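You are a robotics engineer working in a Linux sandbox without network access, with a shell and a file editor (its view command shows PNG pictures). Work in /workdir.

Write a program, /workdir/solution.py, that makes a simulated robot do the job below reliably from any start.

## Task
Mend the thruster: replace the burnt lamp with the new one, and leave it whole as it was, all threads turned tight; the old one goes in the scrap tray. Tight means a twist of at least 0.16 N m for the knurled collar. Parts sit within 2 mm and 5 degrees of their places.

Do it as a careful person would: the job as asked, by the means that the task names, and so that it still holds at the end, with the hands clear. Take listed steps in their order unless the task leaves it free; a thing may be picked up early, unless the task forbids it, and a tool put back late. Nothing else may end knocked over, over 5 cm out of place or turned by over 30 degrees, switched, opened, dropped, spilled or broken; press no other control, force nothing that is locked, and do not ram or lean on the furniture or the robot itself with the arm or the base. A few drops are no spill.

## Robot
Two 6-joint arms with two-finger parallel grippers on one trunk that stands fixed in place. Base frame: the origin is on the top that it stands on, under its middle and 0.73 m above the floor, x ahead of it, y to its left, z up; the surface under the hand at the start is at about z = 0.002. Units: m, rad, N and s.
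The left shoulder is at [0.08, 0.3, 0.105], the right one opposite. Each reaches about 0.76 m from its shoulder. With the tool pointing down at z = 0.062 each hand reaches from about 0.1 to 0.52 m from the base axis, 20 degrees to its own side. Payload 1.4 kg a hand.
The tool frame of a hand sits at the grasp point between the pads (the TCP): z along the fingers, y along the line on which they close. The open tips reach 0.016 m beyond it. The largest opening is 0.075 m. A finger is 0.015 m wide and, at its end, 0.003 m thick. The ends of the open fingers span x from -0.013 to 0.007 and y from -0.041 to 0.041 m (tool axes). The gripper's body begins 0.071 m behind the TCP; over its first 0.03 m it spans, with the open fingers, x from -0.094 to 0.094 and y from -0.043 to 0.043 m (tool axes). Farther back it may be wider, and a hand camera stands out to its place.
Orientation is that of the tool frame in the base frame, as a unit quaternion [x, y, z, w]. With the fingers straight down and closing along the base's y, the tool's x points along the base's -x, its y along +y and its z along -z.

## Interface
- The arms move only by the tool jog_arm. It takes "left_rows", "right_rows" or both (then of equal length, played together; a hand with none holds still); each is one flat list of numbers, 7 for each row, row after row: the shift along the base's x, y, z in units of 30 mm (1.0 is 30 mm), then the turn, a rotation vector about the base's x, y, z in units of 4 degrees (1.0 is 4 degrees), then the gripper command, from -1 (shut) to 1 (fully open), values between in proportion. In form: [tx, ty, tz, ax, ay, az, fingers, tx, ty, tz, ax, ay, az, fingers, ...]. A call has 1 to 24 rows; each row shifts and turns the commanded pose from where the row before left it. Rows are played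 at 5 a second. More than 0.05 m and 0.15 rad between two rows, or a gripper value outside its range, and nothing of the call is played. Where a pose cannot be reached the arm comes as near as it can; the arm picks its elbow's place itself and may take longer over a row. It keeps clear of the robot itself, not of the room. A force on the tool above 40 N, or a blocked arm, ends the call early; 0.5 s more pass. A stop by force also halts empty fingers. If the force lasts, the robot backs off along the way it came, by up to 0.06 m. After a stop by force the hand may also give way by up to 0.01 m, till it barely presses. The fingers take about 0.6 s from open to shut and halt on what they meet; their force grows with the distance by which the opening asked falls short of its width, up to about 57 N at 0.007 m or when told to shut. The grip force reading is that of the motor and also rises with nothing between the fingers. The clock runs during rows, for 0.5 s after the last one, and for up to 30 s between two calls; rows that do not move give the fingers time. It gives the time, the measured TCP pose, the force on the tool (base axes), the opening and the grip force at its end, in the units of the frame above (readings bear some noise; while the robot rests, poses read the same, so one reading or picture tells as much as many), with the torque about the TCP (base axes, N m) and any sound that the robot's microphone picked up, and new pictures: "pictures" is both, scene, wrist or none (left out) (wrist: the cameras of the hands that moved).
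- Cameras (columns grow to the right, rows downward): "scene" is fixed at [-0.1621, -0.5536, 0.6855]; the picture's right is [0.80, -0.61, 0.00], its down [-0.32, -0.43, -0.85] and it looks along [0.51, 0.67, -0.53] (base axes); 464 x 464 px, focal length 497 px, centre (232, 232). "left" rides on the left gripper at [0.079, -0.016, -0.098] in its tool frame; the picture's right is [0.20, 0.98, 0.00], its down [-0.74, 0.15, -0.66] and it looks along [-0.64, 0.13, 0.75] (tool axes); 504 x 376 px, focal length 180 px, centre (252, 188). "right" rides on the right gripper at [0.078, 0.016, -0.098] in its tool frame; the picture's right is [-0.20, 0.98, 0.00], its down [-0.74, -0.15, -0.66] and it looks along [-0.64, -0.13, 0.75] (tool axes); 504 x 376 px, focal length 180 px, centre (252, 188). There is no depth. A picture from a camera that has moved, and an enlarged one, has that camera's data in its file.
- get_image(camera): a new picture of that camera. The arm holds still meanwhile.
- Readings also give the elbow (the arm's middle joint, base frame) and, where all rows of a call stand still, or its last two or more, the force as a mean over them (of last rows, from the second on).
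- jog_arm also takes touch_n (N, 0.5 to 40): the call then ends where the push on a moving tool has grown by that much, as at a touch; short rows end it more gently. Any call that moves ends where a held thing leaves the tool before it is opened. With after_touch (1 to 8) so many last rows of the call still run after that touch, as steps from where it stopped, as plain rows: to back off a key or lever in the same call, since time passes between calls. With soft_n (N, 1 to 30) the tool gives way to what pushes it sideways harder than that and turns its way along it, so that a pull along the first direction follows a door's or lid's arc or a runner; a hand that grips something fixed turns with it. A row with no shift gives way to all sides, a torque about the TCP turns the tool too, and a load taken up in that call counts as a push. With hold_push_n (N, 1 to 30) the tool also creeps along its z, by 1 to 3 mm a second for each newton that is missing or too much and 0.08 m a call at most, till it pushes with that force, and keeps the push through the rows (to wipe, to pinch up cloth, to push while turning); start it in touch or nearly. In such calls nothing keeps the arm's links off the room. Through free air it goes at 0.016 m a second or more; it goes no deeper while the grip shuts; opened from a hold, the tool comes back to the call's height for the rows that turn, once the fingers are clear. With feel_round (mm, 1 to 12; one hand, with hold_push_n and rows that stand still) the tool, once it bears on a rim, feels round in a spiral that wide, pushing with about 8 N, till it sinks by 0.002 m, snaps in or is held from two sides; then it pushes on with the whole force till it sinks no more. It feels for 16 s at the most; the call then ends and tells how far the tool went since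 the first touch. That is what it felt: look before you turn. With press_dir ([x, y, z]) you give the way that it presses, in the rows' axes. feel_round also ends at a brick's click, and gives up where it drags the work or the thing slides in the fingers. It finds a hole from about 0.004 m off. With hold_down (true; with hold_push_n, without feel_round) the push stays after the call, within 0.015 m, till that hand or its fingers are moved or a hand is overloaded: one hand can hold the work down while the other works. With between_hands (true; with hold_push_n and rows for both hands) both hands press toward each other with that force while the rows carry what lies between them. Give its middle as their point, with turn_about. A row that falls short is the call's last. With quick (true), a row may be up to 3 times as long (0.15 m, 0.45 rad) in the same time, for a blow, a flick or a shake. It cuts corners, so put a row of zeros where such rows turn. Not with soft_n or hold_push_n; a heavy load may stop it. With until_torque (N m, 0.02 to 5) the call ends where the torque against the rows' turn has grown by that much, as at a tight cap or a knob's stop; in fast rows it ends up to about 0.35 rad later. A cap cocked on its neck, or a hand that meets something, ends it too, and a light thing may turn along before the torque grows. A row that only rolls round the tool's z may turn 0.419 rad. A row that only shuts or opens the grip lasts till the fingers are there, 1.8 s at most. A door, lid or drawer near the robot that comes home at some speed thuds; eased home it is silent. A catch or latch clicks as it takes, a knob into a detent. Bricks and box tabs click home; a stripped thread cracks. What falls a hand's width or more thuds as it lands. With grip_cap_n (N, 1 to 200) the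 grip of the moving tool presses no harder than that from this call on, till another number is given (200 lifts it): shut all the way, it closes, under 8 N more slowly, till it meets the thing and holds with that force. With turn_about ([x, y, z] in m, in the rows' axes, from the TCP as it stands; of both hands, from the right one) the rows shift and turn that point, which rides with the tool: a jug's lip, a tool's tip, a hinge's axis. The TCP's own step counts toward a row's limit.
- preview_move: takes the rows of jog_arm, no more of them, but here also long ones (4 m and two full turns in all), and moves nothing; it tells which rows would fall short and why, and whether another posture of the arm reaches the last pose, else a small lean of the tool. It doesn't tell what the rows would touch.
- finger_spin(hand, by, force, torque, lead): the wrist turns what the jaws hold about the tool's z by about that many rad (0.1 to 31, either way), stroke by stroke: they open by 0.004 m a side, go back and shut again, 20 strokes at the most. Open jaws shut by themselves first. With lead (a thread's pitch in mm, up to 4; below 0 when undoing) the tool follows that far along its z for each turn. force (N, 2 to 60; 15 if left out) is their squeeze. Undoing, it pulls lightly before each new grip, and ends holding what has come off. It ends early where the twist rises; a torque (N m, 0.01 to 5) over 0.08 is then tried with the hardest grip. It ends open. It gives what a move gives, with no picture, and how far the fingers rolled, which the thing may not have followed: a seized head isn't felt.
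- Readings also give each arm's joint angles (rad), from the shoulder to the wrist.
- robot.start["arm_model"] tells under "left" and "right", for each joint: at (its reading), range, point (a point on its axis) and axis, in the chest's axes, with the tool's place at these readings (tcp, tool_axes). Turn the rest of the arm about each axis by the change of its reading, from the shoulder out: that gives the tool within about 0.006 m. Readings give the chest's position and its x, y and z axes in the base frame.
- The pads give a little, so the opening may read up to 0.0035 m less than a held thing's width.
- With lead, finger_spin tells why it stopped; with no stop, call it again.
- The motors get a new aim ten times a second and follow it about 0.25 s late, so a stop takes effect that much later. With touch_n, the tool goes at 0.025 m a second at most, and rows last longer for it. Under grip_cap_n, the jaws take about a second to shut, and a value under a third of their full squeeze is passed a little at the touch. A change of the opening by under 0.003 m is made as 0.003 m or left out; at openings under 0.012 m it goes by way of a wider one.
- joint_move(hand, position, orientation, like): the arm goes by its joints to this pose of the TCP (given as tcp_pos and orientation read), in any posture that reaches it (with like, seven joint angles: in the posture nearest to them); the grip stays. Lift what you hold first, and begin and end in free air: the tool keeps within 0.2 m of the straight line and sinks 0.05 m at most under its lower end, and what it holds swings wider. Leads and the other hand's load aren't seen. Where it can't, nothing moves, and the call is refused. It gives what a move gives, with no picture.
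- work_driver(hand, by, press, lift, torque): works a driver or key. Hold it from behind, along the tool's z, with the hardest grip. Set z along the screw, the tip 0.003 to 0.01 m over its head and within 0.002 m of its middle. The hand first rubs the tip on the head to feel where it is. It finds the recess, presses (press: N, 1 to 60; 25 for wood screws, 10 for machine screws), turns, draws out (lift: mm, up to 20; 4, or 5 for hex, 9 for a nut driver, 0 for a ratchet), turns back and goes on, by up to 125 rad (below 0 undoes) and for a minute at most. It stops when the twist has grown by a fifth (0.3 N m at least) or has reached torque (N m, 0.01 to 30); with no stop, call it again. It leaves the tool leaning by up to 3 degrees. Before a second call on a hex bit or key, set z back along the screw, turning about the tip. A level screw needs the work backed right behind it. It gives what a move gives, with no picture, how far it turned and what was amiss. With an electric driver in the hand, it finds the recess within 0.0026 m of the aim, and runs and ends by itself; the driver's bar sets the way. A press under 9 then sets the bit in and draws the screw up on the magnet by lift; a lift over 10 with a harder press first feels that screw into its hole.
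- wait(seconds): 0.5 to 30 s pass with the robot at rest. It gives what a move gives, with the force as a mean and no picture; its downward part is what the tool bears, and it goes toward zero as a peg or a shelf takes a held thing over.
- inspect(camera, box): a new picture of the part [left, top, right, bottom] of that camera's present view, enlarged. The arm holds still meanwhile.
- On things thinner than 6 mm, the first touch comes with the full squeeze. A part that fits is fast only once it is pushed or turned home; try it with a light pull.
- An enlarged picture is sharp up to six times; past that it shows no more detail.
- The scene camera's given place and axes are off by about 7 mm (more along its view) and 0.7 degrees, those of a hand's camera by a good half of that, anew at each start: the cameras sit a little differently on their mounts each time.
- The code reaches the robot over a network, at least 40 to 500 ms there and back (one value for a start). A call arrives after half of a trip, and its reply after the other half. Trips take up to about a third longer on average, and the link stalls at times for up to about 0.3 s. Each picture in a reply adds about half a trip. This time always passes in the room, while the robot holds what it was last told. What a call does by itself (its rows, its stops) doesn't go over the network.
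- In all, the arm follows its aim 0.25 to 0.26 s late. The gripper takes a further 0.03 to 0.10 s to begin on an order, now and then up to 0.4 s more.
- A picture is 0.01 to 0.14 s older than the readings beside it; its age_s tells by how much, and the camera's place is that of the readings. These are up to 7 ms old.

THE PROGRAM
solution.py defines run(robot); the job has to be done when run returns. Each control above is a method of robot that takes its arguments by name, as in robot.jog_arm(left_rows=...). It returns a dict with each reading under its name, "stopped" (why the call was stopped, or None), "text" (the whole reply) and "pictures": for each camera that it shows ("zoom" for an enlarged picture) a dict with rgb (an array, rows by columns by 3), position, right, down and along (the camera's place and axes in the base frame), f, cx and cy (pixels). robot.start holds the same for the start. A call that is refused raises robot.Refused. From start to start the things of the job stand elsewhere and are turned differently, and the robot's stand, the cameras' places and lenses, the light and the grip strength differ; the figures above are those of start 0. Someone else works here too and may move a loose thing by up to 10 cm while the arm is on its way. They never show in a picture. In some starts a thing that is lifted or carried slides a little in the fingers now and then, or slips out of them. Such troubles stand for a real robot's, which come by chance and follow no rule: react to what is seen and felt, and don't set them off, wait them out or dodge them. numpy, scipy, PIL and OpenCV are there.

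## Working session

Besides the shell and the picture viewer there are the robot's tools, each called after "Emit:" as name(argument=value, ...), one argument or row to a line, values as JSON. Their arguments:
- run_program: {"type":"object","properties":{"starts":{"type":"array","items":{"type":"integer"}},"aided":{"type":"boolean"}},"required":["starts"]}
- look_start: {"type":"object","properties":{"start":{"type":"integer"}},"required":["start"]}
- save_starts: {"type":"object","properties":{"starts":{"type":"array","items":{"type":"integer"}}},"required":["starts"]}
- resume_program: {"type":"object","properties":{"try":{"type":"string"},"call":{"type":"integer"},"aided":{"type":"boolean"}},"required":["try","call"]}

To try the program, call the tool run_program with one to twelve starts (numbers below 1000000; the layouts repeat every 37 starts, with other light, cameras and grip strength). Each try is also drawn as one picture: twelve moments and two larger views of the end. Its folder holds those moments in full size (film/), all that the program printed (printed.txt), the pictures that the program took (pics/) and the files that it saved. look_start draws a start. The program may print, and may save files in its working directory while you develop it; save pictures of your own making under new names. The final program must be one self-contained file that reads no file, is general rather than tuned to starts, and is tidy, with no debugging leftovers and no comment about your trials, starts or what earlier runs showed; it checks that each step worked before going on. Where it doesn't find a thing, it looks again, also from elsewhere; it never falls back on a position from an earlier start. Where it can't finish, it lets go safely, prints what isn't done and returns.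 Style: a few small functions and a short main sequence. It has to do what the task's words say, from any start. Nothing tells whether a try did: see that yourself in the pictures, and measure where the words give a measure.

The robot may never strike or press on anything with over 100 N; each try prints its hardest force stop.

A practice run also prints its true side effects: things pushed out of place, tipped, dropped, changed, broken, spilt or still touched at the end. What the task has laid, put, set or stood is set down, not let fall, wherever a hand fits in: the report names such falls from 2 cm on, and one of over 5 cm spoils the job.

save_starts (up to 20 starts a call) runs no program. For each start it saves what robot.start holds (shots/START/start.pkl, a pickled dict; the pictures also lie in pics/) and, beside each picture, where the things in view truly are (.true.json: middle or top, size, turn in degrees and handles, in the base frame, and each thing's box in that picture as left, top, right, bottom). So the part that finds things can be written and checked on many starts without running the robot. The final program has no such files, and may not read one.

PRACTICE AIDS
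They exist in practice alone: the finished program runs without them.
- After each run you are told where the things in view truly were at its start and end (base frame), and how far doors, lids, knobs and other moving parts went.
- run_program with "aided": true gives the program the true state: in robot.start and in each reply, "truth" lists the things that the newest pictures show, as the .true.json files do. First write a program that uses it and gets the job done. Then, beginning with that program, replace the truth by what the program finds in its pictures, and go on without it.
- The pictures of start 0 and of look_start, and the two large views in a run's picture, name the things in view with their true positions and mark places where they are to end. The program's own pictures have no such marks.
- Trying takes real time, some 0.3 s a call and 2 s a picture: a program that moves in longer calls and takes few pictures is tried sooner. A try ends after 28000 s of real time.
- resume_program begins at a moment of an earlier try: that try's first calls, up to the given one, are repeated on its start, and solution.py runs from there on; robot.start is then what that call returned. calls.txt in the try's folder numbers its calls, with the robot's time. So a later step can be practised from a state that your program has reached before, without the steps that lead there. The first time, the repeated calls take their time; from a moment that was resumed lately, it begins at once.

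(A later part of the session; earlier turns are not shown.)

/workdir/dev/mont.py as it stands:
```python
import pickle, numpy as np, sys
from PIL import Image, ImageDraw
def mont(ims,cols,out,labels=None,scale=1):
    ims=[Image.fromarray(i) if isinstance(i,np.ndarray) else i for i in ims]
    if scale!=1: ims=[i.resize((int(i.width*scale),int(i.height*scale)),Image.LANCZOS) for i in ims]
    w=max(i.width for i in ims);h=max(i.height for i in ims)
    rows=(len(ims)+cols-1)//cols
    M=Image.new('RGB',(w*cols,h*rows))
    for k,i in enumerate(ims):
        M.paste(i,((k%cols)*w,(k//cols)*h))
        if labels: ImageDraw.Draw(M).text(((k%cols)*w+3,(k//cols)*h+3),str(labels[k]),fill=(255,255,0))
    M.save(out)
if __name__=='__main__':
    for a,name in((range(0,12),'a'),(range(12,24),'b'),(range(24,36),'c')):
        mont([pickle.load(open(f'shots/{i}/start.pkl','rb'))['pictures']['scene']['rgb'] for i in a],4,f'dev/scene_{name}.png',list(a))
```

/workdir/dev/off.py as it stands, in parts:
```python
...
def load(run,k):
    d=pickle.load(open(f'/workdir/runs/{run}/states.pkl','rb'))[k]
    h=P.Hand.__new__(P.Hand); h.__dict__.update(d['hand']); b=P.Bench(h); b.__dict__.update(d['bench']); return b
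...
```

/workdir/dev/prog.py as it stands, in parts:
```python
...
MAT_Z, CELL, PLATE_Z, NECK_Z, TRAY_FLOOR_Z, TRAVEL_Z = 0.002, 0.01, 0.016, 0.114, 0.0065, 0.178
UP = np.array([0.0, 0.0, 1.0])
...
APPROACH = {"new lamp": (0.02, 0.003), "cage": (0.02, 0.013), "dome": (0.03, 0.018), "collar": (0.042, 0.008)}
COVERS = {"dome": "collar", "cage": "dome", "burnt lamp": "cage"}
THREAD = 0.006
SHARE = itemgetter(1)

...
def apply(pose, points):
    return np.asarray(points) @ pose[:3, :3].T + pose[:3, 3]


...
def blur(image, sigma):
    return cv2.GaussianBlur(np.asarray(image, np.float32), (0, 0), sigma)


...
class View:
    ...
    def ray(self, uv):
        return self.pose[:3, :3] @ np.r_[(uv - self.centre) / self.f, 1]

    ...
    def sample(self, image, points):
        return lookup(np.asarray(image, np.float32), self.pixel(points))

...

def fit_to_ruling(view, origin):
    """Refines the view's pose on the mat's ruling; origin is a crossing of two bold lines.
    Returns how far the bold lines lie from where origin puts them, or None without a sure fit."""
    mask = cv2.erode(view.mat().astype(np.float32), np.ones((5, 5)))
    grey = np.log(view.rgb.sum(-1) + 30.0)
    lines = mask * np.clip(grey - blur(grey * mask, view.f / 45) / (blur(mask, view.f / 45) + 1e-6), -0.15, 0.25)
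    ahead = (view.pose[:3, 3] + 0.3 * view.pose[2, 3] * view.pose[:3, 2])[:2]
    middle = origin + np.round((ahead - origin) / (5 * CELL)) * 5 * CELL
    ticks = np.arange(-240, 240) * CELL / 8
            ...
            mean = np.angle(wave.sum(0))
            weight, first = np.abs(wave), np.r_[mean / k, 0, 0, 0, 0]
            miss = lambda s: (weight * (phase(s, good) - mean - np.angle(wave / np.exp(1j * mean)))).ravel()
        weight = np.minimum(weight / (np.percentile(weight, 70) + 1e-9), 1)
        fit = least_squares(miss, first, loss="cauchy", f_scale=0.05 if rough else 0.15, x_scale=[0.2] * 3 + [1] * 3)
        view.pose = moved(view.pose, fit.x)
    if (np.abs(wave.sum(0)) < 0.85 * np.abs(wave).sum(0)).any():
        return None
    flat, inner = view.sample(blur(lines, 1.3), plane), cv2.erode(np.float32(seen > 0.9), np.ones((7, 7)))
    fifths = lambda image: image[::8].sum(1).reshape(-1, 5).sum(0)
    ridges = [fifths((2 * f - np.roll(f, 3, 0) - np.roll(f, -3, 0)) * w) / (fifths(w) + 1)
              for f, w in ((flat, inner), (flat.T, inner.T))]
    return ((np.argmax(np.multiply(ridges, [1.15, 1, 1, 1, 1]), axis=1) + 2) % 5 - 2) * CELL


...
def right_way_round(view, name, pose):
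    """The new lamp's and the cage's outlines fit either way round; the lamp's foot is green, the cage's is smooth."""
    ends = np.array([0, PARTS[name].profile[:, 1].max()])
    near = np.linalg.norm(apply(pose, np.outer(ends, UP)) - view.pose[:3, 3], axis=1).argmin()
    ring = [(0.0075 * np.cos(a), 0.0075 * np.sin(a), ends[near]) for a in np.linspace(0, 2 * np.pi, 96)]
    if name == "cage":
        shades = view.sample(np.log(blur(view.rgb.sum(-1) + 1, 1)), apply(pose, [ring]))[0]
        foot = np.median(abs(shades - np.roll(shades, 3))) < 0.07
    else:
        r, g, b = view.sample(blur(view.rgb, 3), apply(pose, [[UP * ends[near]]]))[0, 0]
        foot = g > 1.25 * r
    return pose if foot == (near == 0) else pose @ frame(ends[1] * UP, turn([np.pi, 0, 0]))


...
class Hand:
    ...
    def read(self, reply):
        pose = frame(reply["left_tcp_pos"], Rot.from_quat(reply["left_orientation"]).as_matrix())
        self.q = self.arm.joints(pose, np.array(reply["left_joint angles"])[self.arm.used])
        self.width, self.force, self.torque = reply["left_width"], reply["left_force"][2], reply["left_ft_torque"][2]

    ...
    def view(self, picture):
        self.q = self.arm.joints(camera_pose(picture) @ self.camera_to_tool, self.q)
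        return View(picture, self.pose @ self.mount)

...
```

View /workdir/runs/058_start12/film.png

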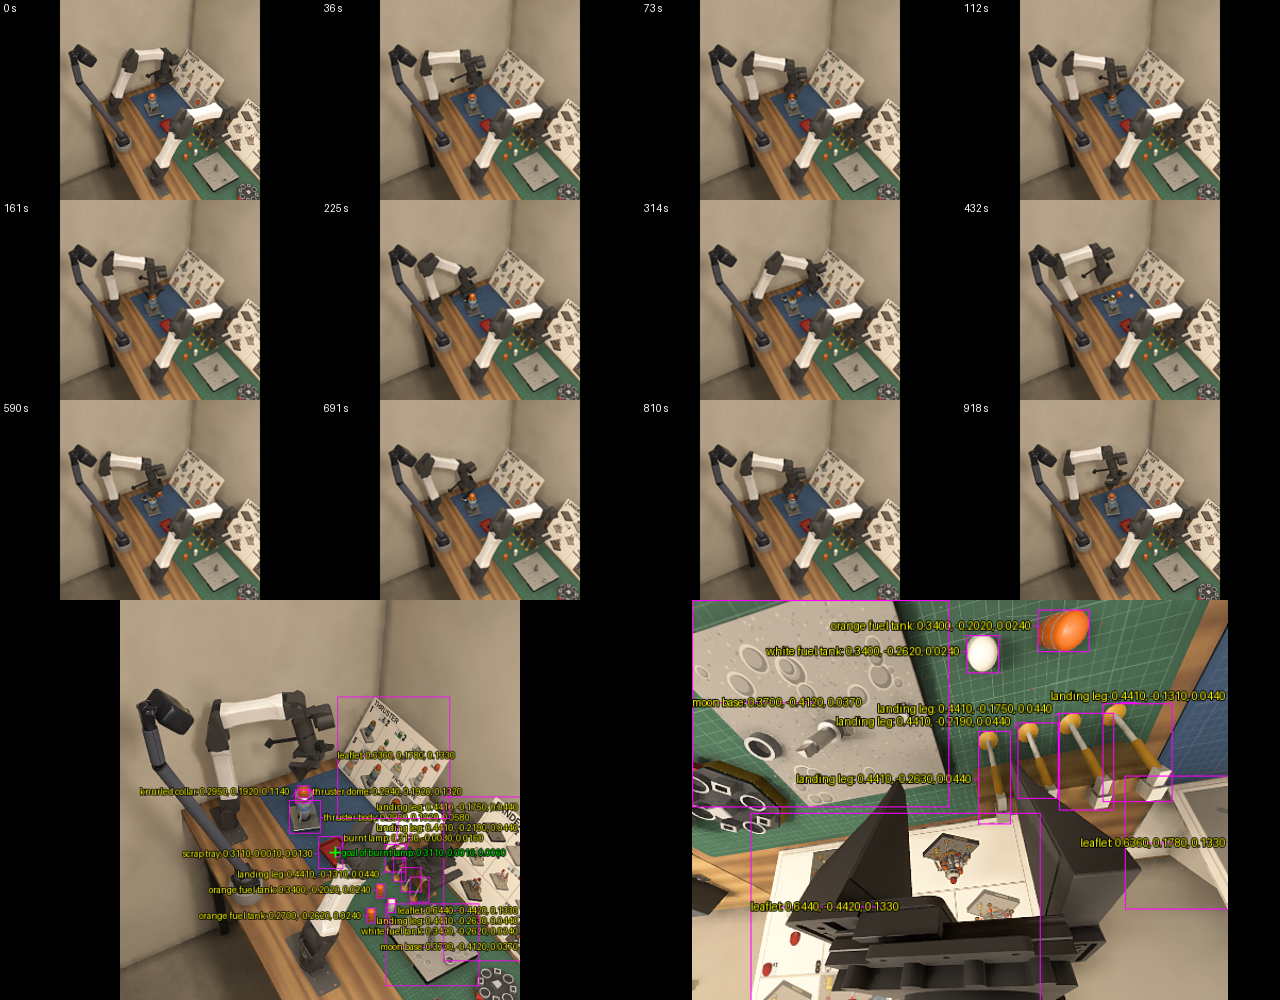

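```bash
cd /workdir; python3 - <<'E'
import ast,re,collections
s=open('dev/prog.py').read(); t=ast.parse(s)
words=collections.Counter(re.findall(r'[A-Za-z_]\w*',s))
for n in ast.walk(t):
    if isinstance(n,(ast.FunctionDef,ast.ClassDef)) and words[n.name]<2: print('unused',n.name)
for n in t.body:
    if isinstance(n,ast.Assign):
        for x in ast.walk(n.targets[0]):
            if isinstance(x,ast.Name) and words[x.id]<2: print('unused const',x.id)
for f in ast.walk(t):
    if isinstance(f,ast.FunctionDef):
        st={x.id for x in ast.walk(f) if isinstance(x,ast.Name) and isinstance(x.ctx,ast.Store)}|{a.arg for a in f.args.args}
        ld={x.id for x in ast.walk(f) if isinstance(x,ast.Name) and isinstance(x.ctx,ast.Load)}
        if st-ld-{'_','self'}: print(f.name,st-ld-{'_','self'})
        if f.end_lineno-f.lineno>28: print('long',f.name,f.end_lineno-f.lineno)
print(max(map(len,s.split('\n'))),len(s.split('\n')))
E
grep -n -i -E "truth|open\(|pickle|start [0-9]|trial|debug|TODO" dev/prog.py; cp dev/prog.py solution.py; cp dev/prog.py dev/prog_059.py; md5sum solution.py
```

```text
unused run
long fit_to_ruling 45
right_way_round {'b'}
long relocate 29
119 1206
9f4a75e5395f723fe35533498703d1c8  solution.py
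```

```bash
cd /workdir; python3 - <<'E'
p='dev/prog.py'; s=open(p).read()
def rep(a,b):
    global s
    assert s.count(a)==1,a
    s=s.replace(a,b)
rep('''        r, g, b = view.sample(blur(view.rgb, 3), apply(pose, [[UP * ends[near]]]))[0, 0]
        foot = g > 1.25 * r
''','''        red, green, _ = view.sample(blur(view.rgb, 3), apply(pose, [[UP * ends[near]]]))[0, 0]
        foot = green > 1.25 * red
''')
rep('''    flat, inner = view.sample(blur(lines, 1.3), plane), cv2.erode(np.float32(seen > 0.9), np.ones((7, 7)))
    fifths = lambda image: image[::8].sum(1).reshape(-1, 5).sum(0)
    ridges = [fifths((2 * f - np.roll(f, 3, 0) - np.roll(f, -3, 0)) * w) / (fifths(w) + 1)
              for f, w in ((flat, inner), (flat.T, inner.T))]
    return ((np.argmax(np.multiply(ridges, [1.15, 1, 1, 1, 1]), axis=1) + 2) % 5 - 2) * CELL
''','''    return bold_lines(view.sample(blur(lines, 1.3), plane), seen)
''')
rep('''def fit_to_ruling(view, origin):''','''def bold_lines(flat, seen):
    """How far every fifth line, the bold one, lies from the middle of a plan of the ruling with 8 pixels to a cell."""
    inner = cv2.erode(np.float32(seen > 0.9), np.ones((7, 7)))
    fifths = lambda image: image[::8].sum(1).reshape(-1, 5).sum(0)
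    ridges = [fifths((2 * f - np.roll(f, 3, 0) - np.roll(f, -3, 0)) * w) / (fifths(w) + 1)
              for f, w in ((flat, inner), (flat.T, inner.T))]
    return ((np.argmax(np.multiply(ridges, [1.15, 1, 1, 1, 1]), axis=1) + 2) % 5 - 2) * CELL


def fit_to_ruling(view, origin):''')
rep('''COVERS = {"dome": "collar", "cage": "dome", "burnt lamp": "cage"}
THREAD = 0.006
''','''COVERS = {"dome": "collar", "cage": "dome", "burnt lamp": "cage"}  # what lies over each part in the whole thruster
THREAD = 0.006  # how far the collar travels on its thread
''')
open(p,'w').write(s)
E
awk 'length>120{print FNR": "length}' dev/prog.py
python3 - <<'E'
import sys,pickle,copy,numpy as np; sys.path.insert(0,'/workdir/dev')
import prog as P, prog_058 as Q
L=pickle.load(open('/workdir/runs/058_start12/looks.pkl','rb'))
for l in L[2:40:6]:
    a,b=copy.copy(l['view']),copy.copy(l['view']); o=l['origin']+[.01,-.02]
    print(P.fit_to_ruling(a,o),Q.fit_to_ruling(b,o),np.abs(a.pose-b.pose).max())
E
cp dev/prog.py solution.py; cp dev/prog.py dev/prog_059.py; md5sum solution.py
```

```text
[-0.01  0.02] [-0.01  0.02] 0.0
[-0.01  0.02] [-0.01  0.02] 0.0
[-0.01  0.02] [-0.01  0.02] 0.0
[-0.01  0.02] [-0.01  0.02] 0.0
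[-0.01  0.02] [-0.01  0.02] 0.0
[-0.01  0.02] [-0.01  0.02] 0.0
[-0.01  0.02] [-0.01  0.02] 0.0
c308ece8151e92f5dd099a2ff0b3fb39  solution.py
```

Emit:
run_program(
  starts=[257,258,259,260,261,262,263,264,265,266,267,268],
  aided=false,
)

```text
start 257: the program ran to its end; ended at 790 s after 691 calls; force stops 0; side effects: none; picture: runs/059_start257/film.png
truly, at the start (base frame, m): thruster body middle [0.374, 0.09, 0.058], turned -74.0 degrees; lamp middle [0.396, -0.028, 0.012], turned 42.0 degrees; thruster dome middle [0.374, 0.09, 0.132], turned -74.0 degrees; knurled collar middle [0.374, 0.09, 0.114], turned -74.0 degrees; scrap top [0.3, 0.283, 0.006], turned -90.0 degrees; landing leg middle [0.441, -0.263, 0.044], turned 180.0 degrees; landing leg middle [0.441, -0.219, 0.044], turned -180.0 degrees; white fuel tank middle [0.34, -0.262, 0.024], turned -90.0 degrees; scrap tray middle [0.3, 0.283, 0.013], turned -90.0 degrees; landing leg middle [0.441, -0.175, 0.044], turned -180.0 degrees; orange fuel tank middle [0.34, -0.202, 0.024], turned -90.0 degrees; moon base middle [0.37, -0.412, 0.037], turned -90.0 degrees; orange fuel tank middle [0.27, -0.262, 0.024], turned -90.0 degrees; landing leg middle [0.441, -0.131, 0.044], turned -180.0 degrees; white fuel tank middle [0.28, -0.137, 0.024], turned -90.0 degrees; leaflet middle [0.644, 0.183, 0.133], turned -90.0 degrees
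truly, at the end (base frame, m): thruster body middle [0.372, 0.092, 0.058], turned -80.0 degrees; thruster dome middle [0.373, 0.092, 0.132], turned -87.0 degrees; knurled collar middle [0.372, 0.092, 0.114], turned -42.0 degrees; burnt lamp middle [0.303, 0.286, 0.016], turned -41.0 degrees; scrap top [0.3, 0.283, 0.006], turned -90.0 degrees; landing leg middle [0.441, -0.263, 0.044], turned 180.0 degrees; landing leg middle [0.441, -0.219, 0.044], turned -180.0 degrees; white fuel tank middle [0.34, -0.262, 0.024], turned -90.0 degrees; landing leg middle [0.441, -0.175, 0.044], turned -180.0 degrees; orange fuel tank middle [0.34, -0.202, 0.024], turned -90.0 degrees; moon base middle [0.37, -0.412, 0.037], turned -90.0 degrees; orange fuel tank middle [0.27, -0.262, 0.024], turned -90.0 degrees; landing leg middle [0.441, -0.131, 0.044], turned -180.0 degrees; white fuel tank middle [0.28, -0.137, 0.024], turned -90.0 degrees; leaflet middle [0.644, -0.442, 0.133], turned -90.0 degrees; scrap tray middle [0.3, 0.283, 0.013], turned -90.0 degrees

start 258: the program ran to its end; ended at 968 s after 711 calls; force stops 0; side effects: none; picture: runs/059_start258/film.png
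truly, at the start (base frame, m): thruster body middle [0.442, 0.238, 0.058], turned -140.0 degrees; lamp middle [0.3, 0.097, 0.012], turned -47.0 degrees; thruster dome middle [0.442, 0.238, 0.132], turned -140.0 degrees; knurled collar middle [0.442, 0.238, 0.114], turned -140.0 degrees; scrap top [0.3, 0.333, 0.006], turned -90.0 degrees; landing leg middle [0.441, -0.213, 0.044], turned 180.0 degrees; moon base middle [0.37, -0.362, 0.037], turned -90.0 degrees; white fuel tank middle [0.34, -0.212, 0.024], turned -90.0 degrees; landing leg middle [0.441, -0.169, 0.044], turned -180.0 degrees; scrap tray middle [0.3, 0.333, 0.013], turned -90.0 degrees; orange fuel tank middle [0.27, -0.212, 0.024], turned -90.0 degrees; orange fuel tank middle [0.34, -0.152, 0.024], turned -90.0 degrees; landing leg middle [0.441, -0.125, 0.044], turned -180.0 degrees; landing leg middle [0.441, -0.081, 0.044], turned -180.0 degrees; leaflet middle [0.637, 0.232, 0.133], turned -89.0 degrees; white fuel tank middle [0.28, -0.087, 0.024], turned -90.0 degrees
truly, at the end (base frame, m): thruster body middle [0.44, 0.24, 0.058], turned -145.0 degrees; thruster dome middle [0.44, 0.24, 0.132], turned -147.0 degrees; knurled collar middle [0.44, 0.24, 0.114], turned -112.0 degrees; burnt lamp middle [0.301, 0.334, 0.016], turned -122.0 degrees; scrap top [0.3, 0.333, 0.006], turned -90.0 degrees; landing leg middle [0.441, -0.213, 0.044], turned 180.0 degrees; moon base middle [0.37, -0.362, 0.037], turned -90.0 degrees; white fuel tank middle [0.34, -0.212, 0.024], turned -90.0 degrees; landing leg middle [0.441, -0.169, 0.044], turned -180.0 degrees; orange fuel tank middle [0.27, -0.212, 0.024], turned -90.0 degrees; orange fuel tank middle [0.34, -0.152, 0.024], turned -90.0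 degrees; landing leg middle [0.441, -0.125, 0.044], turned -180.0 degrees; landing leg middle [0.441, -0.081, 0.044], turned -180.0 degrees; leaflet middle [0.637, 0.232, 0.133], turned -89.0 degrees; white fuel tank middle [0.28, -0.087, 0.024], turned -90.0 degrees; leaflet middle [0.644, -0.392, 0.133], turned -90.0 degrees

start 259: the program ran to its end; ended at 849 s after 746 calls; force stops 0; side effects: none; picture: runs/059_start259/film.png
truly, at the start (base frame, m): thruster body middle [0.353, 0.081, 0.058], turned -97.0 degrees; lamp middle [0.339, -0.018, 0.012], turned 142.0 degrees; thruster dome middle [0.353, 0.081, 0.132], turned -97.0 degrees; knurled collar middle [0.353, 0.081, 0.114], turned -97.0 degrees; scrap top [0.3, 0.283, 0.006], turned -90.0 degrees; landing leg middle [0.441, -0.263, 0.044], turned 180.0 degrees; landing leg middle [0.441, -0.219, 0.044], turned -180.0 degrees; white fuel tank middle [0.34, -0.262, 0.024], turned -90.0 degrees; orange fuel tank middle [0.34, -0.202, 0.024], turned -90.0 degrees; scrap tray middle [0.3, 0.283, 0.013], turned -90.0 degrees; landing leg middle [0.441, -0.175, 0.044], turned -180.0 degrees; moon base middle [0.37, -0.412, 0.037], turned -90.0 degrees; landing leg middle [0.441, -0.131, 0.044], turned -180.0 degrees; leaflet middle [0.64, 0.198, 0.133], turned -89.0 degrees; leaflet middle [0.644, -0.442, 0.133], turned -90.0 degrees
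truly, at the end (base frame, m): thruster body middle [0.353, 0.083, 0.058], turned -104.0 degrees; thruster dome middle [0.353, 0.082, 0.132], turned -110.0 degrees; knurled collar middle [0.353, 0.083, 0.114], turned -45.0 degrees; burnt lamp middle [0.303, 0.285, 0.016], turned -68.0 degrees; scrap top [0.3, 0.283, 0.006], turned -90.0 degrees; landing leg middle [0.441, -0.263, 0.044], turned 180.0 degrees; landing leg middle [0.441, -0.219, 0.044], turned -180.0 degrees; white fuel tank middle [0.34, -0.262, 0.024], turned -90.0 degrees; orange fuel tank middle [0.34, -0.202, 0.024], turned -90.0 degrees; landing leg middle [0.441, -0.175, 0.044], turned -180.0 degrees; moon base middle [0.37, -0.412, 0.037], turned -90.0 degrees; landing leg middle [0.441, -0.131, 0.044], turned -180.0 degrees; leaflet middle [0.644, -0.442, 0.133], turned -90.0 degrees; scrap tray middle [0.3, 0.283, 0.013], turned -90.0 degrees; leaflet middle [0.64, 0.198, 0.133], turned -89.0 degrees
Once more for the new lamp: it has moved.
Once more for the new lamp: it needs a better grip.

start 260: the program ran to its end; ended at 1060 s after 706 calls; force stops 0; side effects: none; picture: runs/059_start260/film.png
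truly, at the start (base frame, m): thruster body middle [0.427, 0.294, 0.058], turned -86.0 degrees; lamp middle [0.5, 0.148, 0.012], turned 115.0 degrees; thruster dome middle [0.427, 0.294, 0.132], turned -86.0 degrees; knurled collar middle [0.427, 0.294, 0.114], turned -86.0 degrees; scrap top [0.217, 0.087, 0.006], turned -150.0 degrees; landing leg middle [0.441, -0.213, 0.044], turned 180.0 degrees; moon base middle [0.37, -0.362, 0.037], turned -90.0 degrees; white fuel tank middle [0.34, -0.212, 0.024], turned -90.0 degrees; landing leg middle [0.441, -0.169, 0.044], turned -180.0 degrees; orange fuel tank middle [0.27, -0.212, 0.024], turned -90.0 degrees; orange fuel tank middle [0.34, -0.152, 0.024], turned -90.0 degrees; landing leg middle [0.441, -0.125, 0.044], turned -180.0 degrees; landing leg middle [0.441, -0.081, 0.044], turned -180.0 degrees; leaflet middle [0.64, 0.236, 0.133], turned -90.0 degrees; white fuel tank middle [0.28, -0.087, 0.024], turned -90.0 degrees; leaflet middle [0.644, -0.392, 0.133], turned -90.0 degrees
truly, at the end (base frame, m): thruster body middle [0.425, 0.295, 0.058], turned -91.0 degrees; thruster dome middle [0.425, 0.295, 0.132], turned -91.0 degrees; knurled collar middle [0.425, 0.295, 0.114], turned -46.0 degrees; burnt lamp middle [0.221, 0.086, 0.016], turned -139.0 degrees; scrap top [0.217, 0.087, 0.006], turned -150.0 degrees; landing leg middle [0.441, -0.213, 0.044], turned 180.0 degrees; moon base middle [0.37, -0.362, 0.037], turned -90.0 degrees; white fuel tank middle [0.34, -0.212, 0.024], turned -90.0 degrees; landing leg middle [0.441, -0.169, 0.044], turned -180.0 degrees; orange fuel tank middle [0.27, -0.212, 0.024], turned -90.0 degrees; orange fuel tank middle [0.34, -0.152, 0.024], turned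 -90.0 degrees; landing leg middle [0.441, -0.125, 0.044], turned -180.0 degrees; landing leg middle [0.441, -0.081, 0.044], turned -180.0 degrees; white fuel tank middle [0.28, -0.087, 0.024], turned -90.0 degrees; leaflet middle [0.64, 0.236, 0.133], turned -90.0 degrees; leaflet middle [0.644, -0.392, 0.133], turned -90.0 degrees
Once more for the new lamp: it needs a better grip.

start 261: the program ran to its end; ended at 951 s after 706 calls; force stops 0; side effects: none; picture: runs/059_start261/film.png
truly, at the start (base frame, m): thruster body middle [0.413, 0.191, 0.058], turned -104.0 degrees; lamp middle [0.308, 0.059, 0.012], turned -111.0 degrees; thruster dome middle [0.413, 0.191, 0.132], turned -104.0 degrees; knurled collar middle [0.413, 0.191, 0.114], turned -104.0 degrees; scrap top [0.3, 0.283, 0.006], turned -90.0 degrees; landing leg middle [0.441, -0.263, 0.044], turned 180.0 degrees; landing leg middle [0.441, -0.219, 0.044], turned -180.0 degrees; white fuel tank middle [0.34, -0.262, 0.024], turned -90.0 degrees; scrap tray middle [0.3, 0.283, 0.013], turned -90.0 degrees; landing leg middle [0.441, -0.175, 0.044], turned -180.0 degrees; orange fuel tank middle [0.34, -0.202, 0.024], turned -90.0 degrees; moon base middle [0.37, -0.412, 0.037], turned -90.0 degrees; landing leg middle [0.441, -0.131, 0.044], turned -180.0 degrees; white fuel tank middle [0.28, -0.137, 0.024], turned -90.0 degrees; leaflet middle [0.644, 0.183, 0.133], turned -90.0 degrees; leaflet middle [0.644, -0.442, 0.133], turned -90.0 degrees
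truly, at the end (base frame, m): thruster body middle [0.414, 0.192, 0.058], turned -108.0 degrees; thruster dome middle [0.414, 0.191, 0.132], turned -117.0 degrees; knurled collar middle [0.414, 0.192, 0.114], turned -56.0 degrees; burnt lamp middle [0.303, 0.282, 0.016], turned -88.0 degrees; scrap top [0.3, 0.283, 0.006], turned -90.0 degrees; landing leg middle [0.441, -0.263, 0.044], turned 180.0 degrees; landing leg middle [0.441, -0.219, 0.044], turned -180.0 degrees; white fuel tank middle [0.34, -0.262, 0.024], turned -90.0 degrees; landing leg middle [0.441, -0.175, 0.044], turned -180.0 degrees; orange fuel tank middle [0.34, -0.202, 0.024], turned -90.0 degrees; moon base middle [0.37, -0.412, 0.037], turned -90.0 degrees; landing leg middle [0.441, -0.131, 0.044], turned -180.0 degrees; white fuel tank middle [0.28, -0.137, 0.024], turned -90.0 degrees; scrap tray middle [0.3, 0.283, 0.013], turned -90.0 degrees; leaflet middle [0.644, 0.183, 0.133], turned -90.0 degrees; leaflet middle [0.644, -0.442, 0.133], turned -90.0 degrees

start 262: the program ran to its end; ended at 901 s after 784 calls; force stops 0; side effects: none; picture: runs/059_start262/film.png
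truly, at the start (base frame, m): thruster body middle [0.427, 0.184, 0.058], turned -88.0 degrees; lamp middle [0.303, 0.16, 0.012], turned -78.0 degrees; thruster dome middle [0.427, 0.184, 0.132], turned -88.0 degrees; knurled collar middle [0.427, 0.184, 0.114], turned -88.0 degrees; scrap top [0.3, 0.333, 0.006], turned -90.0 degrees; landing leg middle [0.441, -0.213, 0.044], turned 180.0 degrees; moon base middle [0.37, -0.362, 0.037], turned -90.0 degrees; white fuel tank middle [0.34, -0.212, 0.024], turned -90.0 degrees; scrap tray middle [0.3, 0.333, 0.013], turned -90.0 degrees; landing leg middle [0.441, -0.169, 0.044], turned -180.0 degrees; orange fuel tank middle [0.27, -0.212, 0.024], turned -90.0 degrees; orange fuel tank middle [0.34, -0.152, 0.024], turned -90.0 degrees; landing leg middle [0.441, -0.125, 0.044], turned -180.0 degrees; landing leg middle [0.441, -0.081, 0.044], turned -180.0 degrees; leaflet middle [0.644, 0.233, 0.133], turned -90.0 degrees; white fuel tank middle [0.28, -0.087, 0.024], turned -90.0 degrees
truly, at the end (base frame, m): thruster body middle [0.426, 0.184, 0.058], turned -92.0 degrees; thruster dome middle [0.425, 0.184, 0.132], turned -94.0 degrees; knurled collar middle [0.426, 0.184, 0.114], turned -41.0 degrees; burnt lamp middle [0.301, 0.333, 0.016], turned -60.0 degrees; scrap top [0.3, 0.333, 0.006], turned -90.0 degrees; landing leg middle [0.441, -0.213, 0.044], turned 180.0 degrees; moon base middle [0.37, -0.362, 0.037], turned -90.0 degrees; white fuel tank middle [0.34, -0.212, 0.024], turned -90.0 degrees; landing leg middle [0.441, -0.169, 0.044], turned -180.0 degrees; orange fuel tank middle [0.27, -0.212, 0.024], turned -90.0 degrees; orange fuel tank middle [0.34, -0.152, 0.024], turned -90.0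 degrees; landing leg middle [0.441, -0.125, 0.044], turned -180.0 degrees; landing leg middle [0.441, -0.081, 0.044], turned -180.0 degrees; leaflet middle [0.644, 0.233, 0.133], turned -90.0 degrees; white fuel tank middle [0.28, -0.087, 0.024], turned -90.0 degrees; leaflet middle [0.644, -0.392, 0.133], turned -90.0 degrees
Once more for the cage: it has moved.

start 263: the program ran to its end; ended at 856 s after 738 calls; force stops 0; side effects: none; picture: runs/059_start263/film.png
truly, at the start (base frame, m): thruster body middle [0.34, 0.082, 0.058], turned -104.0 degrees; lamp middle [0.3, -0.017, 0.012], turned 155.0 degrees; thruster dome middle [0.34, 0.082, 0.132], turned -104.0 degrees; knurled collar middle [0.34, 0.082, 0.114], turned -104.0 degrees; scrap top [0.3, 0.283, 0.006], turned -90.0 degrees; landing leg middle [0.441, -0.263, 0.044], turned 180.0 degrees; landing leg middle [0.441, -0.219, 0.044], turned -180.0 degrees; white fuel tank middle [0.34, -0.262, 0.024], turned -90.0 degrees; scrap tray middle [0.3, 0.283, 0.013], turned -90.0 degrees; landing leg middle [0.441, -0.175, 0.044], turned -180.0 degrees; orange fuel tank middle [0.34, -0.202, 0.024], turned -90.0 degrees; moon base middle [0.37, -0.412, 0.037], turned -90.0 degrees; orange fuel tank middle [0.27, -0.262, 0.024], turned -90.0 degrees; landing leg middle [0.441, -0.131, 0.044], turned -180.0 degrees; leaflet middle [0.644, 0.183, 0.133], turned -90.0 degrees; leaflet middle [0.644, -0.442, 0.133], turned -90.0 degrees
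truly, at the end (base frame, m): thruster body middle [0.339, 0.086, 0.058], turned -112.0 degrees; thruster dome middle [0.338, 0.086, 0.132], turned -119.0 degrees; knurled collar middle [0.339, 0.086, 0.114], turned -61.0 degrees; burnt lamp middle [0.305, 0.285, 0.016], turned -70.0 degrees; scrap top [0.3, 0.283, 0.006], turned -90.0 degrees; landing leg middle [0.441, -0.263, 0.044], turned 180.0 degrees; landing leg middle [0.441, -0.219, 0.044], turned -180.0 degrees; white fuel tank middle [0.34, -0.262, 0.024], turned -90.0 degrees; landing leg middle [0.441, -0.175, 0.044], turned -180.0 degrees; orange fuel tank middle [0.34, -0.202, 0.024], turned -90.0 degrees; moon base middle [0.37, -0.412, 0.037], turned -90.0 degrees; orange fuel tank middle [0.27, -0.262, 0.024], turned -90.0 degrees; landing leg middle [0.441, -0.131, 0.044], turned -180.0 degrees; leaflet middle [0.644, -0.442, 0.133], turned -90.0 degrees; scrap tray middle [0.3, 0.283, 0.013], turned -90.0 degrees; leaflet middle [0.644, 0.183, 0.133], turned -90.0 degrees

start 264: the program ran to its end; ended at 983 s after 684 calls; force stops 0; side effects: none; picture: runs/059_start264/film.png
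truly, at the start (base frame, m): thruster body middle [0.407, 0.135, 0.058], turned -120.0 degrees; lamp middle [0.274, 0.268, 0.012], turned -159.0 degrees; thruster dome middle [0.407, 0.135, 0.132], turned -120.0 degrees; knurled collar middle [0.407, 0.135, 0.114], turned -120.0 degrees; scrap top [0.233, 0.076, 0.006], turned -4.0 degrees; landing leg middle [0.441, -0.213, 0.044], turned 180.0 degrees; moon base middle [0.37, -0.362, 0.037], turned -90.0 degrees; white fuel tank middle [0.34, -0.212, 0.024], turned -90.0 degrees; landing leg middle [0.441, -0.169, 0.044], turned -180.0 degrees; orange fuel tank middle [0.27, -0.212, 0.024], turned -90.0 degrees; orange fuel tank middle [0.34, -0.152, 0.024], turned -90.0 degrees; landing leg middle [0.441, -0.125, 0.044], turned -180.0 degrees; landing leg middle [0.441, -0.081, 0.044], turned -180.0 degrees; leaflet middle [0.64, 0.235, 0.133], turned -90.0 degrees; white fuel tank middle [0.28, -0.087, 0.024], turned -90.0 degrees; leaflet middle [0.644, -0.392, 0.133], turned -90.0 degrees
truly, at the end (base frame, m): thruster body middle [0.407, 0.135, 0.058], turned -121.0 degrees; thruster dome middle [0.407, 0.135, 0.132], turned -122.0 degrees; knurled collar middle [0.407, 0.135, 0.114], turned -62.0 degrees; burnt lamp middle [0.235, 0.073, 0.016], turned -147.0 degrees; scrap top [0.233, 0.076, 0.006], turned -4.0 degrees; landing leg middle [0.441, -0.213, 0.044], turned 180.0 degrees; moon base middle [0.37, -0.362, 0.037], turned -90.0 degrees; white fuel tank middle [0.34, -0.212, 0.024], turned -90.0 degrees; landing leg middle [0.441, -0.169, 0.044], turned -180.0 degrees; orange fuel tank middle [0.27, -0.212, 0.024], turned -90.0 degrees; orange fuel tank middle [0.34, -0.152, 0.024], turned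 -90.0 degrees; landing leg middle [0.441, -0.125, 0.044], turned -180.0 degrees; landing leg middle [0.441, -0.081, 0.044], turned -180.0 degrees; leaflet middle [0.644, -0.392, 0.133], turned -90.0 degrees; white fuel tank middle [0.28, -0.087, 0.024], turned -90.0 degrees; engine bell middle [0.27, -0.517, 0.017], turned -90.0 degrees

start 265: the program ran to its end; ended at 892 s after 746 calls; force stops 0; side effects: none; picture: runs/059_start265/film.png
truly, at the start (base frame, m): thruster body middle [0.409, 0.114, 0.058], turned -71.0 degrees; lamp middle [0.306, 0.143, 0.012], turned -130.0 degrees; thruster dome middle [0.409, 0.114, 0.132], turned -71.0 degrees; knurled collar middle [0.409, 0.114, 0.114], turned -71.0 degrees; scrap top [0.3, 0.283, 0.006], turned -90.0 degrees; landing leg middle [0.441, -0.263, 0.044], turned 180.0 degrees; landing leg middle [0.441, -0.219, 0.044], turned -180.0 degrees; white fuel tank middle [0.34, -0.262, 0.024], turned -90.0 degrees; scrap tray middle [0.3, 0.283, 0.013], turned -90.0 degrees; landing leg middle [0.441, -0.175, 0.044], turned -180.0 degrees; orange fuel tank middle [0.34, -0.202, 0.024], turned -90.0 degrees; moon base middle [0.37, -0.412, 0.037], turned -90.0 degrees; landing leg middle [0.441, -0.131, 0.044], turned -180.0 degrees; white fuel tank middle [0.28, -0.137, 0.024], turned -90.0 degrees; leaflet middle [0.644, 0.183, 0.133], turned -90.0 degrees; leaflet middle [0.644, -0.442, 0.133], turned -90.0 degrees
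truly, at the end (base frame, m): thruster body middle [0.409, 0.114, 0.058], turned -71.0 degrees; thruster dome middle [0.409, 0.115, 0.132], turned -73.0 degrees; knurled collar middle [0.409, 0.114, 0.114], turned -28.0 degrees; burnt lamp middle [0.303, 0.284, 0.016], turned -48.0 degrees; scrap top [0.3, 0.283, 0.006], turned -90.0 degrees; landing leg middle [0.441, -0.263, 0.044], turned 180.0 degrees; landing leg middle [0.441, -0.219, 0.044], turned -180.0 degrees; white fuel tank middle [0.34, -0.262, 0.024], turned -90.0 degrees; landing leg middle [0.441, -0.175, 0.044], turned -180.0 degrees; orange fuel tank middle [0.34, -0.202, 0.024], turned -90.0 degrees; moon base middle [0.37, -0.412, 0.037], turned -90.0 degrees; landing leg middle [0.441, -0.131, 0.044], turned -180.0 degrees; white fuel tank middle [0.28, -0.137, 0.024], turned -90.0 degrees; leaflet middle [0.644, 0.183, 0.133], turned -90.0 degrees; leaflet middle [0.644, -0.442, 0.133], turned -90.0 degrees; scrap tray middle [0.3, 0.283, 0.013], turned -90.0 degrees
Once more for the collar: it slipped out of the fingers.

start 266: the program ran to its end; ended at 894 s after 684 calls; force stops 0; side effects: none; picture: runs/059_start266/film.png
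truly, at the start (base frame, m): thruster body middle [0.386, 0.143, 0.058], turned -79.0 degrees; lamp middle [0.374, -0.027, 0.012], turned -99.0 degrees; thruster dome middle [0.386, 0.143, 0.132], turned -79.0 degrees; knurled collar middle [0.386, 0.143, 0.114], turned -79.0 degrees; scrap top [0.3, 0.283, 0.006], turned -90.0 degrees; landing leg middle [0.441, -0.263, 0.044], turned 180.0 degrees; landing leg middle [0.441, -0.219, 0.044], turned -180.0 degrees; white fuel tank middle [0.34, -0.262, 0.024], turned -90.0 degrees; scrap tray middle [0.3, 0.283, 0.013], turned -90.0 degrees; landing leg middle [0.441, -0.175, 0.044], turned -180.0 degrees; orange fuel tank middle [0.34, -0.202, 0.024], turned -90.0 degrees; moon base middle [0.37, -0.412, 0.037], turned -90.0 degrees; orange fuel tank middle [0.27, -0.262, 0.024], turned -90.0 degrees; landing leg middle [0.441, -0.131, 0.044], turned -180.0 degrees; white fuel tank middle [0.28, -0.137, 0.024], turned -90.0 degrees; leaflet middle [0.643, 0.21, 0.133], turned -90.0 degrees
truly, at the end (base frame, m): thruster body middle [0.386, 0.143, 0.058], turned -85.0 degrees; thruster dome middle [0.386, 0.143, 0.132], turned -81.0 degrees; knurled collar middle [0.386, 0.143, 0.114], turned -28.0 degrees; burnt lamp middle [0.304, 0.283, 0.016], turned -60.0 degrees; scrap top [0.3, 0.283, 0.006], turned -90.0 degrees; landing leg middle [0.441, -0.263, 0.044], turned 180.0 degrees; landing leg middle [0.441, -0.219, 0.044], turned -180.0 degrees; white fuel tank middle [0.34, -0.262, 0.024], turned -90.0 degrees; landing leg middle [0.441, -0.175, 0.044], turned -180.0 degrees; orange fuel tank middle [0.34, -0.202, 0.024], turned -90.0 degrees; moon base middle [0.37, -0.412, 0.037], turned -90.0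 degrees; orange fuel tank middle [0.27, -0.262, 0.024], turned -90.0 degrees; landing leg middle [0.441, -0.131, 0.044], turned -180.0 degrees; white fuel tank middle [0.28, -0.137, 0.024], turned -90.0 degrees; scrap tray middle [0.3, 0.283, 0.013], turned -90.0 degrees; leaflet middle [0.644, -0.442, 0.133], turned -90.0 degrees

start 267: the program ran to its end; ended at 1019 s after 687 calls; force stops 0; side effects: none; picture: runs/059_start267/film.png
truly, at the start (base frame, m): thruster body middle [0.302, 0.161, 0.058], turned -89.0 degrees; lamp middle [0.491, 0.246, 0.012], turned 163.0 degrees; thruster dome middle [0.302, 0.161, 0.132], turned -89.0 degrees; knurled collar middle [0.302, 0.161, 0.114], turned -89.0 degrees; scrap top [0.3, 0.333, 0.006], turned -90.0 degrees; landing leg middle [0.441, -0.213, 0.044], turned 180.0 degrees; moon base middle [0.37, -0.362, 0.037], turned -90.0 degrees; white fuel tank middle [0.34, -0.212, 0.024], turned -90.0 degrees; scrap tray middle [0.3, 0.333, 0.013], turned -90.0 degrees; landing leg middle [0.441, -0.169, 0.044], turned -180.0 degrees; orange fuel tank middle [0.34, -0.152, 0.024], turned -90.0 degrees; landing leg middle [0.441, -0.125, 0.044], turned -180.0 degrees; landing leg middle [0.441, -0.081, 0.044], turned -180.0 degrees; leaflet middle [0.642, 0.236, 0.133], turned -88.0 degrees; leaflet middle [0.644, -0.392, 0.133], turned -90.0 degrees; white fuel tank middle [0.28, -0.087, 0.024], turned -90.0 degrees
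truly, at the end (base frame, m): thruster body middle [0.302, 0.161, 0.058], turned -92.0 degrees; thruster dome middle [0.302, 0.161, 0.132], turned -77.0 degrees; knurled collar middle [0.302, 0.161, 0.114], turned -43.0 degrees; burnt lamp middle [0.302, 0.334, 0.016], turned -50.0 degrees; scrap top [0.3, 0.333, 0.006], turned -90.0 degrees; landing leg middle [0.441, -0.213, 0.044], turned 180.0 degrees; moon base middle [0.37, -0.362, 0.037], turned -90.0 degrees; white fuel tank middle [0.34, -0.212, 0.024], turned -90.0 degrees; landing leg middle [0.441, -0.169, 0.044], turned -180.0 degrees; orange fuel tank middle [0.34, -0.152, 0.024], turned -90.0 degrees; landing leg middle [0.441, -0.125, 0.044], turned -180.0 degrees; landing leg middle [0.441, -0.081, 0.044], turned -180.0 degrees; leaflet middle [0.644, -0.392, 0.133], turned -90.0 degrees; white fuel tank middle [0.28, -0.087, 0.024], turned -90.0 degrees; scrap tray middle [0.3, 0.333, 0.013], turned -90.0 degrees; engine bell middle [0.27, -0.517, 0.017], turned -90.0 degrees

start 268: the program ran to its end; ended at 881 s after 685 calls; force stops 0; side effects: none; picture: runs/059_start268/film.png
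truly, at the start (base frame, m): thruster body middle [0.244, 0.156, 0.058], turned -97.0 degrees; lamp middle [0.214, 0.022, 0.012], turned 139.0 degrees; thruster dome middle [0.244, 0.156, 0.132], turned -97.0 degrees; knurled collar middle [0.244, 0.156, 0.114], turned -97.0 degrees; scrap top [0.364, 0.203, 0.006], turned 70.0 degrees; landing leg middle [0.391, -0.263, 0.044], turned 180.0 degrees; landing leg middle [0.391, -0.219, 0.044], turned -180.0 degrees; landing leg middle [0.391, -0.175, 0.044], turned -180.0 degrees; scrap tray middle [0.364, 0.203, 0.013], turned 70.0 degrees; white fuel tank middle [0.29, -0.262, 0.024], turned -90.0 degrees; moon base middle [0.32, -0.412, 0.037], turned -90.0 degrees; landing leg middle [0.391, -0.131, 0.044], turned -180.0 degrees; orange fuel tank middle [0.22, -0.262, 0.024], turned -90.0 degrees; leaflet middle [0.588, 0.188, 0.133], turned -89.0 degrees; leaflet middle [0.594, -0.442, 0.133], turned -90.0 degrees; white fuel tank middle [0.23, -0.137, 0.024], turned -90.0 degrees
truly, at the end (base frame, m): thruster body middle [0.24, 0.161, 0.058], turned -99.0 degrees; thruster dome middle [0.24, 0.161, 0.132], turned -95.0 degrees; knurled collar middle [0.24, 0.161, 0.114], turned -42.0 degrees; burnt lamp middle [0.366, 0.2, 0.016], turned -93.0 degrees; scrap top [0.364, 0.203, 0.006], turned 70.0 degrees; landing leg middle [0.391, -0.263, 0.044], turned 180.0 degrees; landing leg middle [0.391, -0.219, 0.044], turned -180.0 degrees; landing leg middle [0.391, -0.175, 0.044], turned -180.0 degrees; white fuel tank middle [0.29, -0.262, 0.024], turned -90.0 degrees; moon base middle [0.32, -0.412, 0.037], turned -90.0 degrees; landing leg middle [0.391, -0.131, 0.044], turned -180.0 degrees; orange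 fuel tank middle [0.22, -0.262, 0.024], turned -90.0 degrees; leaflet middle [0.594, -0.442, 0.133], turned -90.0 degrees; scrap tray middle [0.364, 0.203, 0.013], turned 70.0 degrees; white fuel tank middle [0.23, -0.137, 0.024], turned -90.0 degrees; leaflet middle [0.588, 0.188, 0.133], turned -89.0 degrees
```

```bash
cd /workdir; for s in 21 34; do grep -E "nip|shut_on collar|let_go collar" runs/058_start$s/trace.txt | tail -7 | sed 's/thruster //; s/knurled //' | cut -c1-330; done; for s in 259 260 262 265; do echo $s; cat runs/059_start$s/printed.txt; ls runs/059_start$s/pics | grep -c png; done; ls runs/059_start260/pics | sed -n 1,10p; grep -l "better grip" runs/0[345]*/printed.txt
```

```text
[656]   let_go collar w0.0673 T0.05 body[0.428, 0.157, 0.058]y-68t0 collar[0.428, 0.157, 0.115]y173t0
[662]   shut_on collar w0.0543 T-0.01 body[0.428, 0.157, 0.058]y-68t0 collar[0.428, 0.157, 0.115]y173t0
[691]    nip False idle 0.04 0.04 0.04 0.02 0.09 0.01 0.03 0.07 0.0 0.07 0.0 0.05 0.03 0.04 0.05 0.02 0.05 0.06 0.06 0.04 0.07 0.03 0.05 0.04 0.0 0.06 0.02 0.04 0.04 0.02 body[0.428, 0.157, 0.058]y-68t0 collar[0.427, 0.157, 0.115]y57t0
[692]   let_go collar w0.0673 T0.02 body[0.428, 0.157, 0.058]y-68t0 collar[0.428, 0.157, 0.114]y57t0
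[698]   shut_on collar w0.0543 T0.01 body[0.428, 0.157, 0.058]y-68t0 collar[0.428, 0.157, 0.114]y57t0
[717]    nip True idle 0.04 0.05 0.05 0.03 0.04 0.06 0.09 0.05 0.06 0.07 0.03 0.12 0.16 0.15 0.24 0.3 0.32 0.25 0.52 0.46 body[0.428, 0.157, 0.058]y-68t0 collar[0.428, 0.157, 0.114]y-11t0
[718]   let_go collar w0.0673 T0.46 body[0.428, 0.157, 0.058]y-68t0 collar[0.428, 0.157, 0.114]y-11t0
[596]   let_go collar w0.067 T0.09 body[0.33, 0.188, 0.058]y-87t0 collar[0.33, 0.188, 0.115]y151t0
[601]   shut_on collar w0.0542 T0.03 body[0.33, 0.188, 0.058]y-87t0 collar[0.33, 0.188, 0.115]y151t0
[630]    nip False idle 0.06 0.05 0.05 0.05 0.03 0.05 0.06 0.07 0.04 0.03 0.0 0.06 0.04 0.0 0.05 0.04 0.05 0.03 0.05 0.03 0.03 0.03 0.06 0.04 0.03 0.02 0.02 0.03 -0.01 0.06 body[0.33, 0.188, 0.058]y-87t0 collar[0.33, 0.188, 0.114]y35t0
[631]   let_go collar w0.0672 T0.06 body[0.33, 0.188, 0.058]y-87t0 collar[0.33, 0.188, 0.114]y35t0
[641]   shut_on collar w0.0543 T0.01 body[0.33, 0.188, 0.058]y-87t0 collar[0.33, 0.188, 0.114]y35t0
[662]    nip True idle 0.06 0.06 0.01 0.05 0.06 0.05 0.08 0.02 0.03 0.05 0.07 0.04 0.12 0.11 0.2 0.27 0.28 0.31 0.44 0.37 0.23 0.51 body[0.33, 0.188, 0.058]y-88t0 collar[0.33, 0.188, 0.114]y-35t0
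[663]   let_go collar w0.0664 T0.51 body[0.33, 0.188, 0.058]y-88t0 collar[0.33, 0.188, 0.114]y-35t0
259
Once more for the new lamp: it has moved.
Once more for the new lamp: it needs a better grip.
188
260
Once more for the new lamp: it needs a better grip.
182
262
Once more for the cage: it has moved.
197
265
Once more for the collar: it slipped out of the fingers.
172
000_left.json
000_left.png
000_right.json
000_right.png
000_scene.json
000_scene.png
005_left.json
005_left.png
006_zoom.json
006_zoom.png
runs/049_start233/printed.txt
runs/051_start241/printed.txt
runs/051_start244/printed.txt
runs/058_start12/printed.txt
runs/059_start259/printed.txt
runs/059_start260/printed.txt
```

```bash
cd /workdir; cat runs/059_start260/pics/006_zoom.json | head -c 600; echo; cat > dev/fin.py <<'E'
"""the last close-up of the thruster in each of the final visits (lamp in, cage on, collar tight)"""
import sys,glob,json,numpy as np; sys.path.insert(0,'/workdir/dev')
from mont import *
ims=[];labs=[]
for d in sorted(glob.glob(f'/workdir/runs/{sys.argv[1]}*')):
    Z=sorted(glob.glob(d+'/pics/*_zoom.json'),key=lambda p:int(p.split('/')[-1].split('_')[0])); pts=[]
    for z in Z:
        j=json.load(open(z)); ray=np.array(j['along'])+(252-j['cx'])/j['f']*np.array(j['right'])+(188-j['cy'])/j['f']*np.array(j['down'])
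        p=np.array(j['position']); pts.append((p+ray*(0.125-p[2])/ray[2])[:2] if p[2]>.19 else np.array([9,9]))
    pts=np.array(pts); near=np.linalg.norm(pts-pts[-1],axis=1)<.035
    ends=[i for i in range(len(Z)) if near[i] and (i==len(Z)-1 or not near[i+1])]
    for i in (ends[-4],ends[-3],ends[-1]):
        ims.append(Image.open(Z[i][:-4]+'png').convert('RGB')); labs.append(d.split('start')[-1]+' #'+Z[i].split('/')[-1][:3])
mont(ims,9,'/workdir/dev/m.png',labs,0.4)
E
python3 dev/fin.py 059
```

```text
{"position": [0.1573, 0.2737, 0.28], "right": [-0.1143, 0.9926, -0.0403], "down": [0.596, 0.1009, 0.7966], "along": [0.7948, 0.067, -0.6032], "f": 1076.3, "cx": 234.1, "cy": 71.6, "age_s": 0.041}
```

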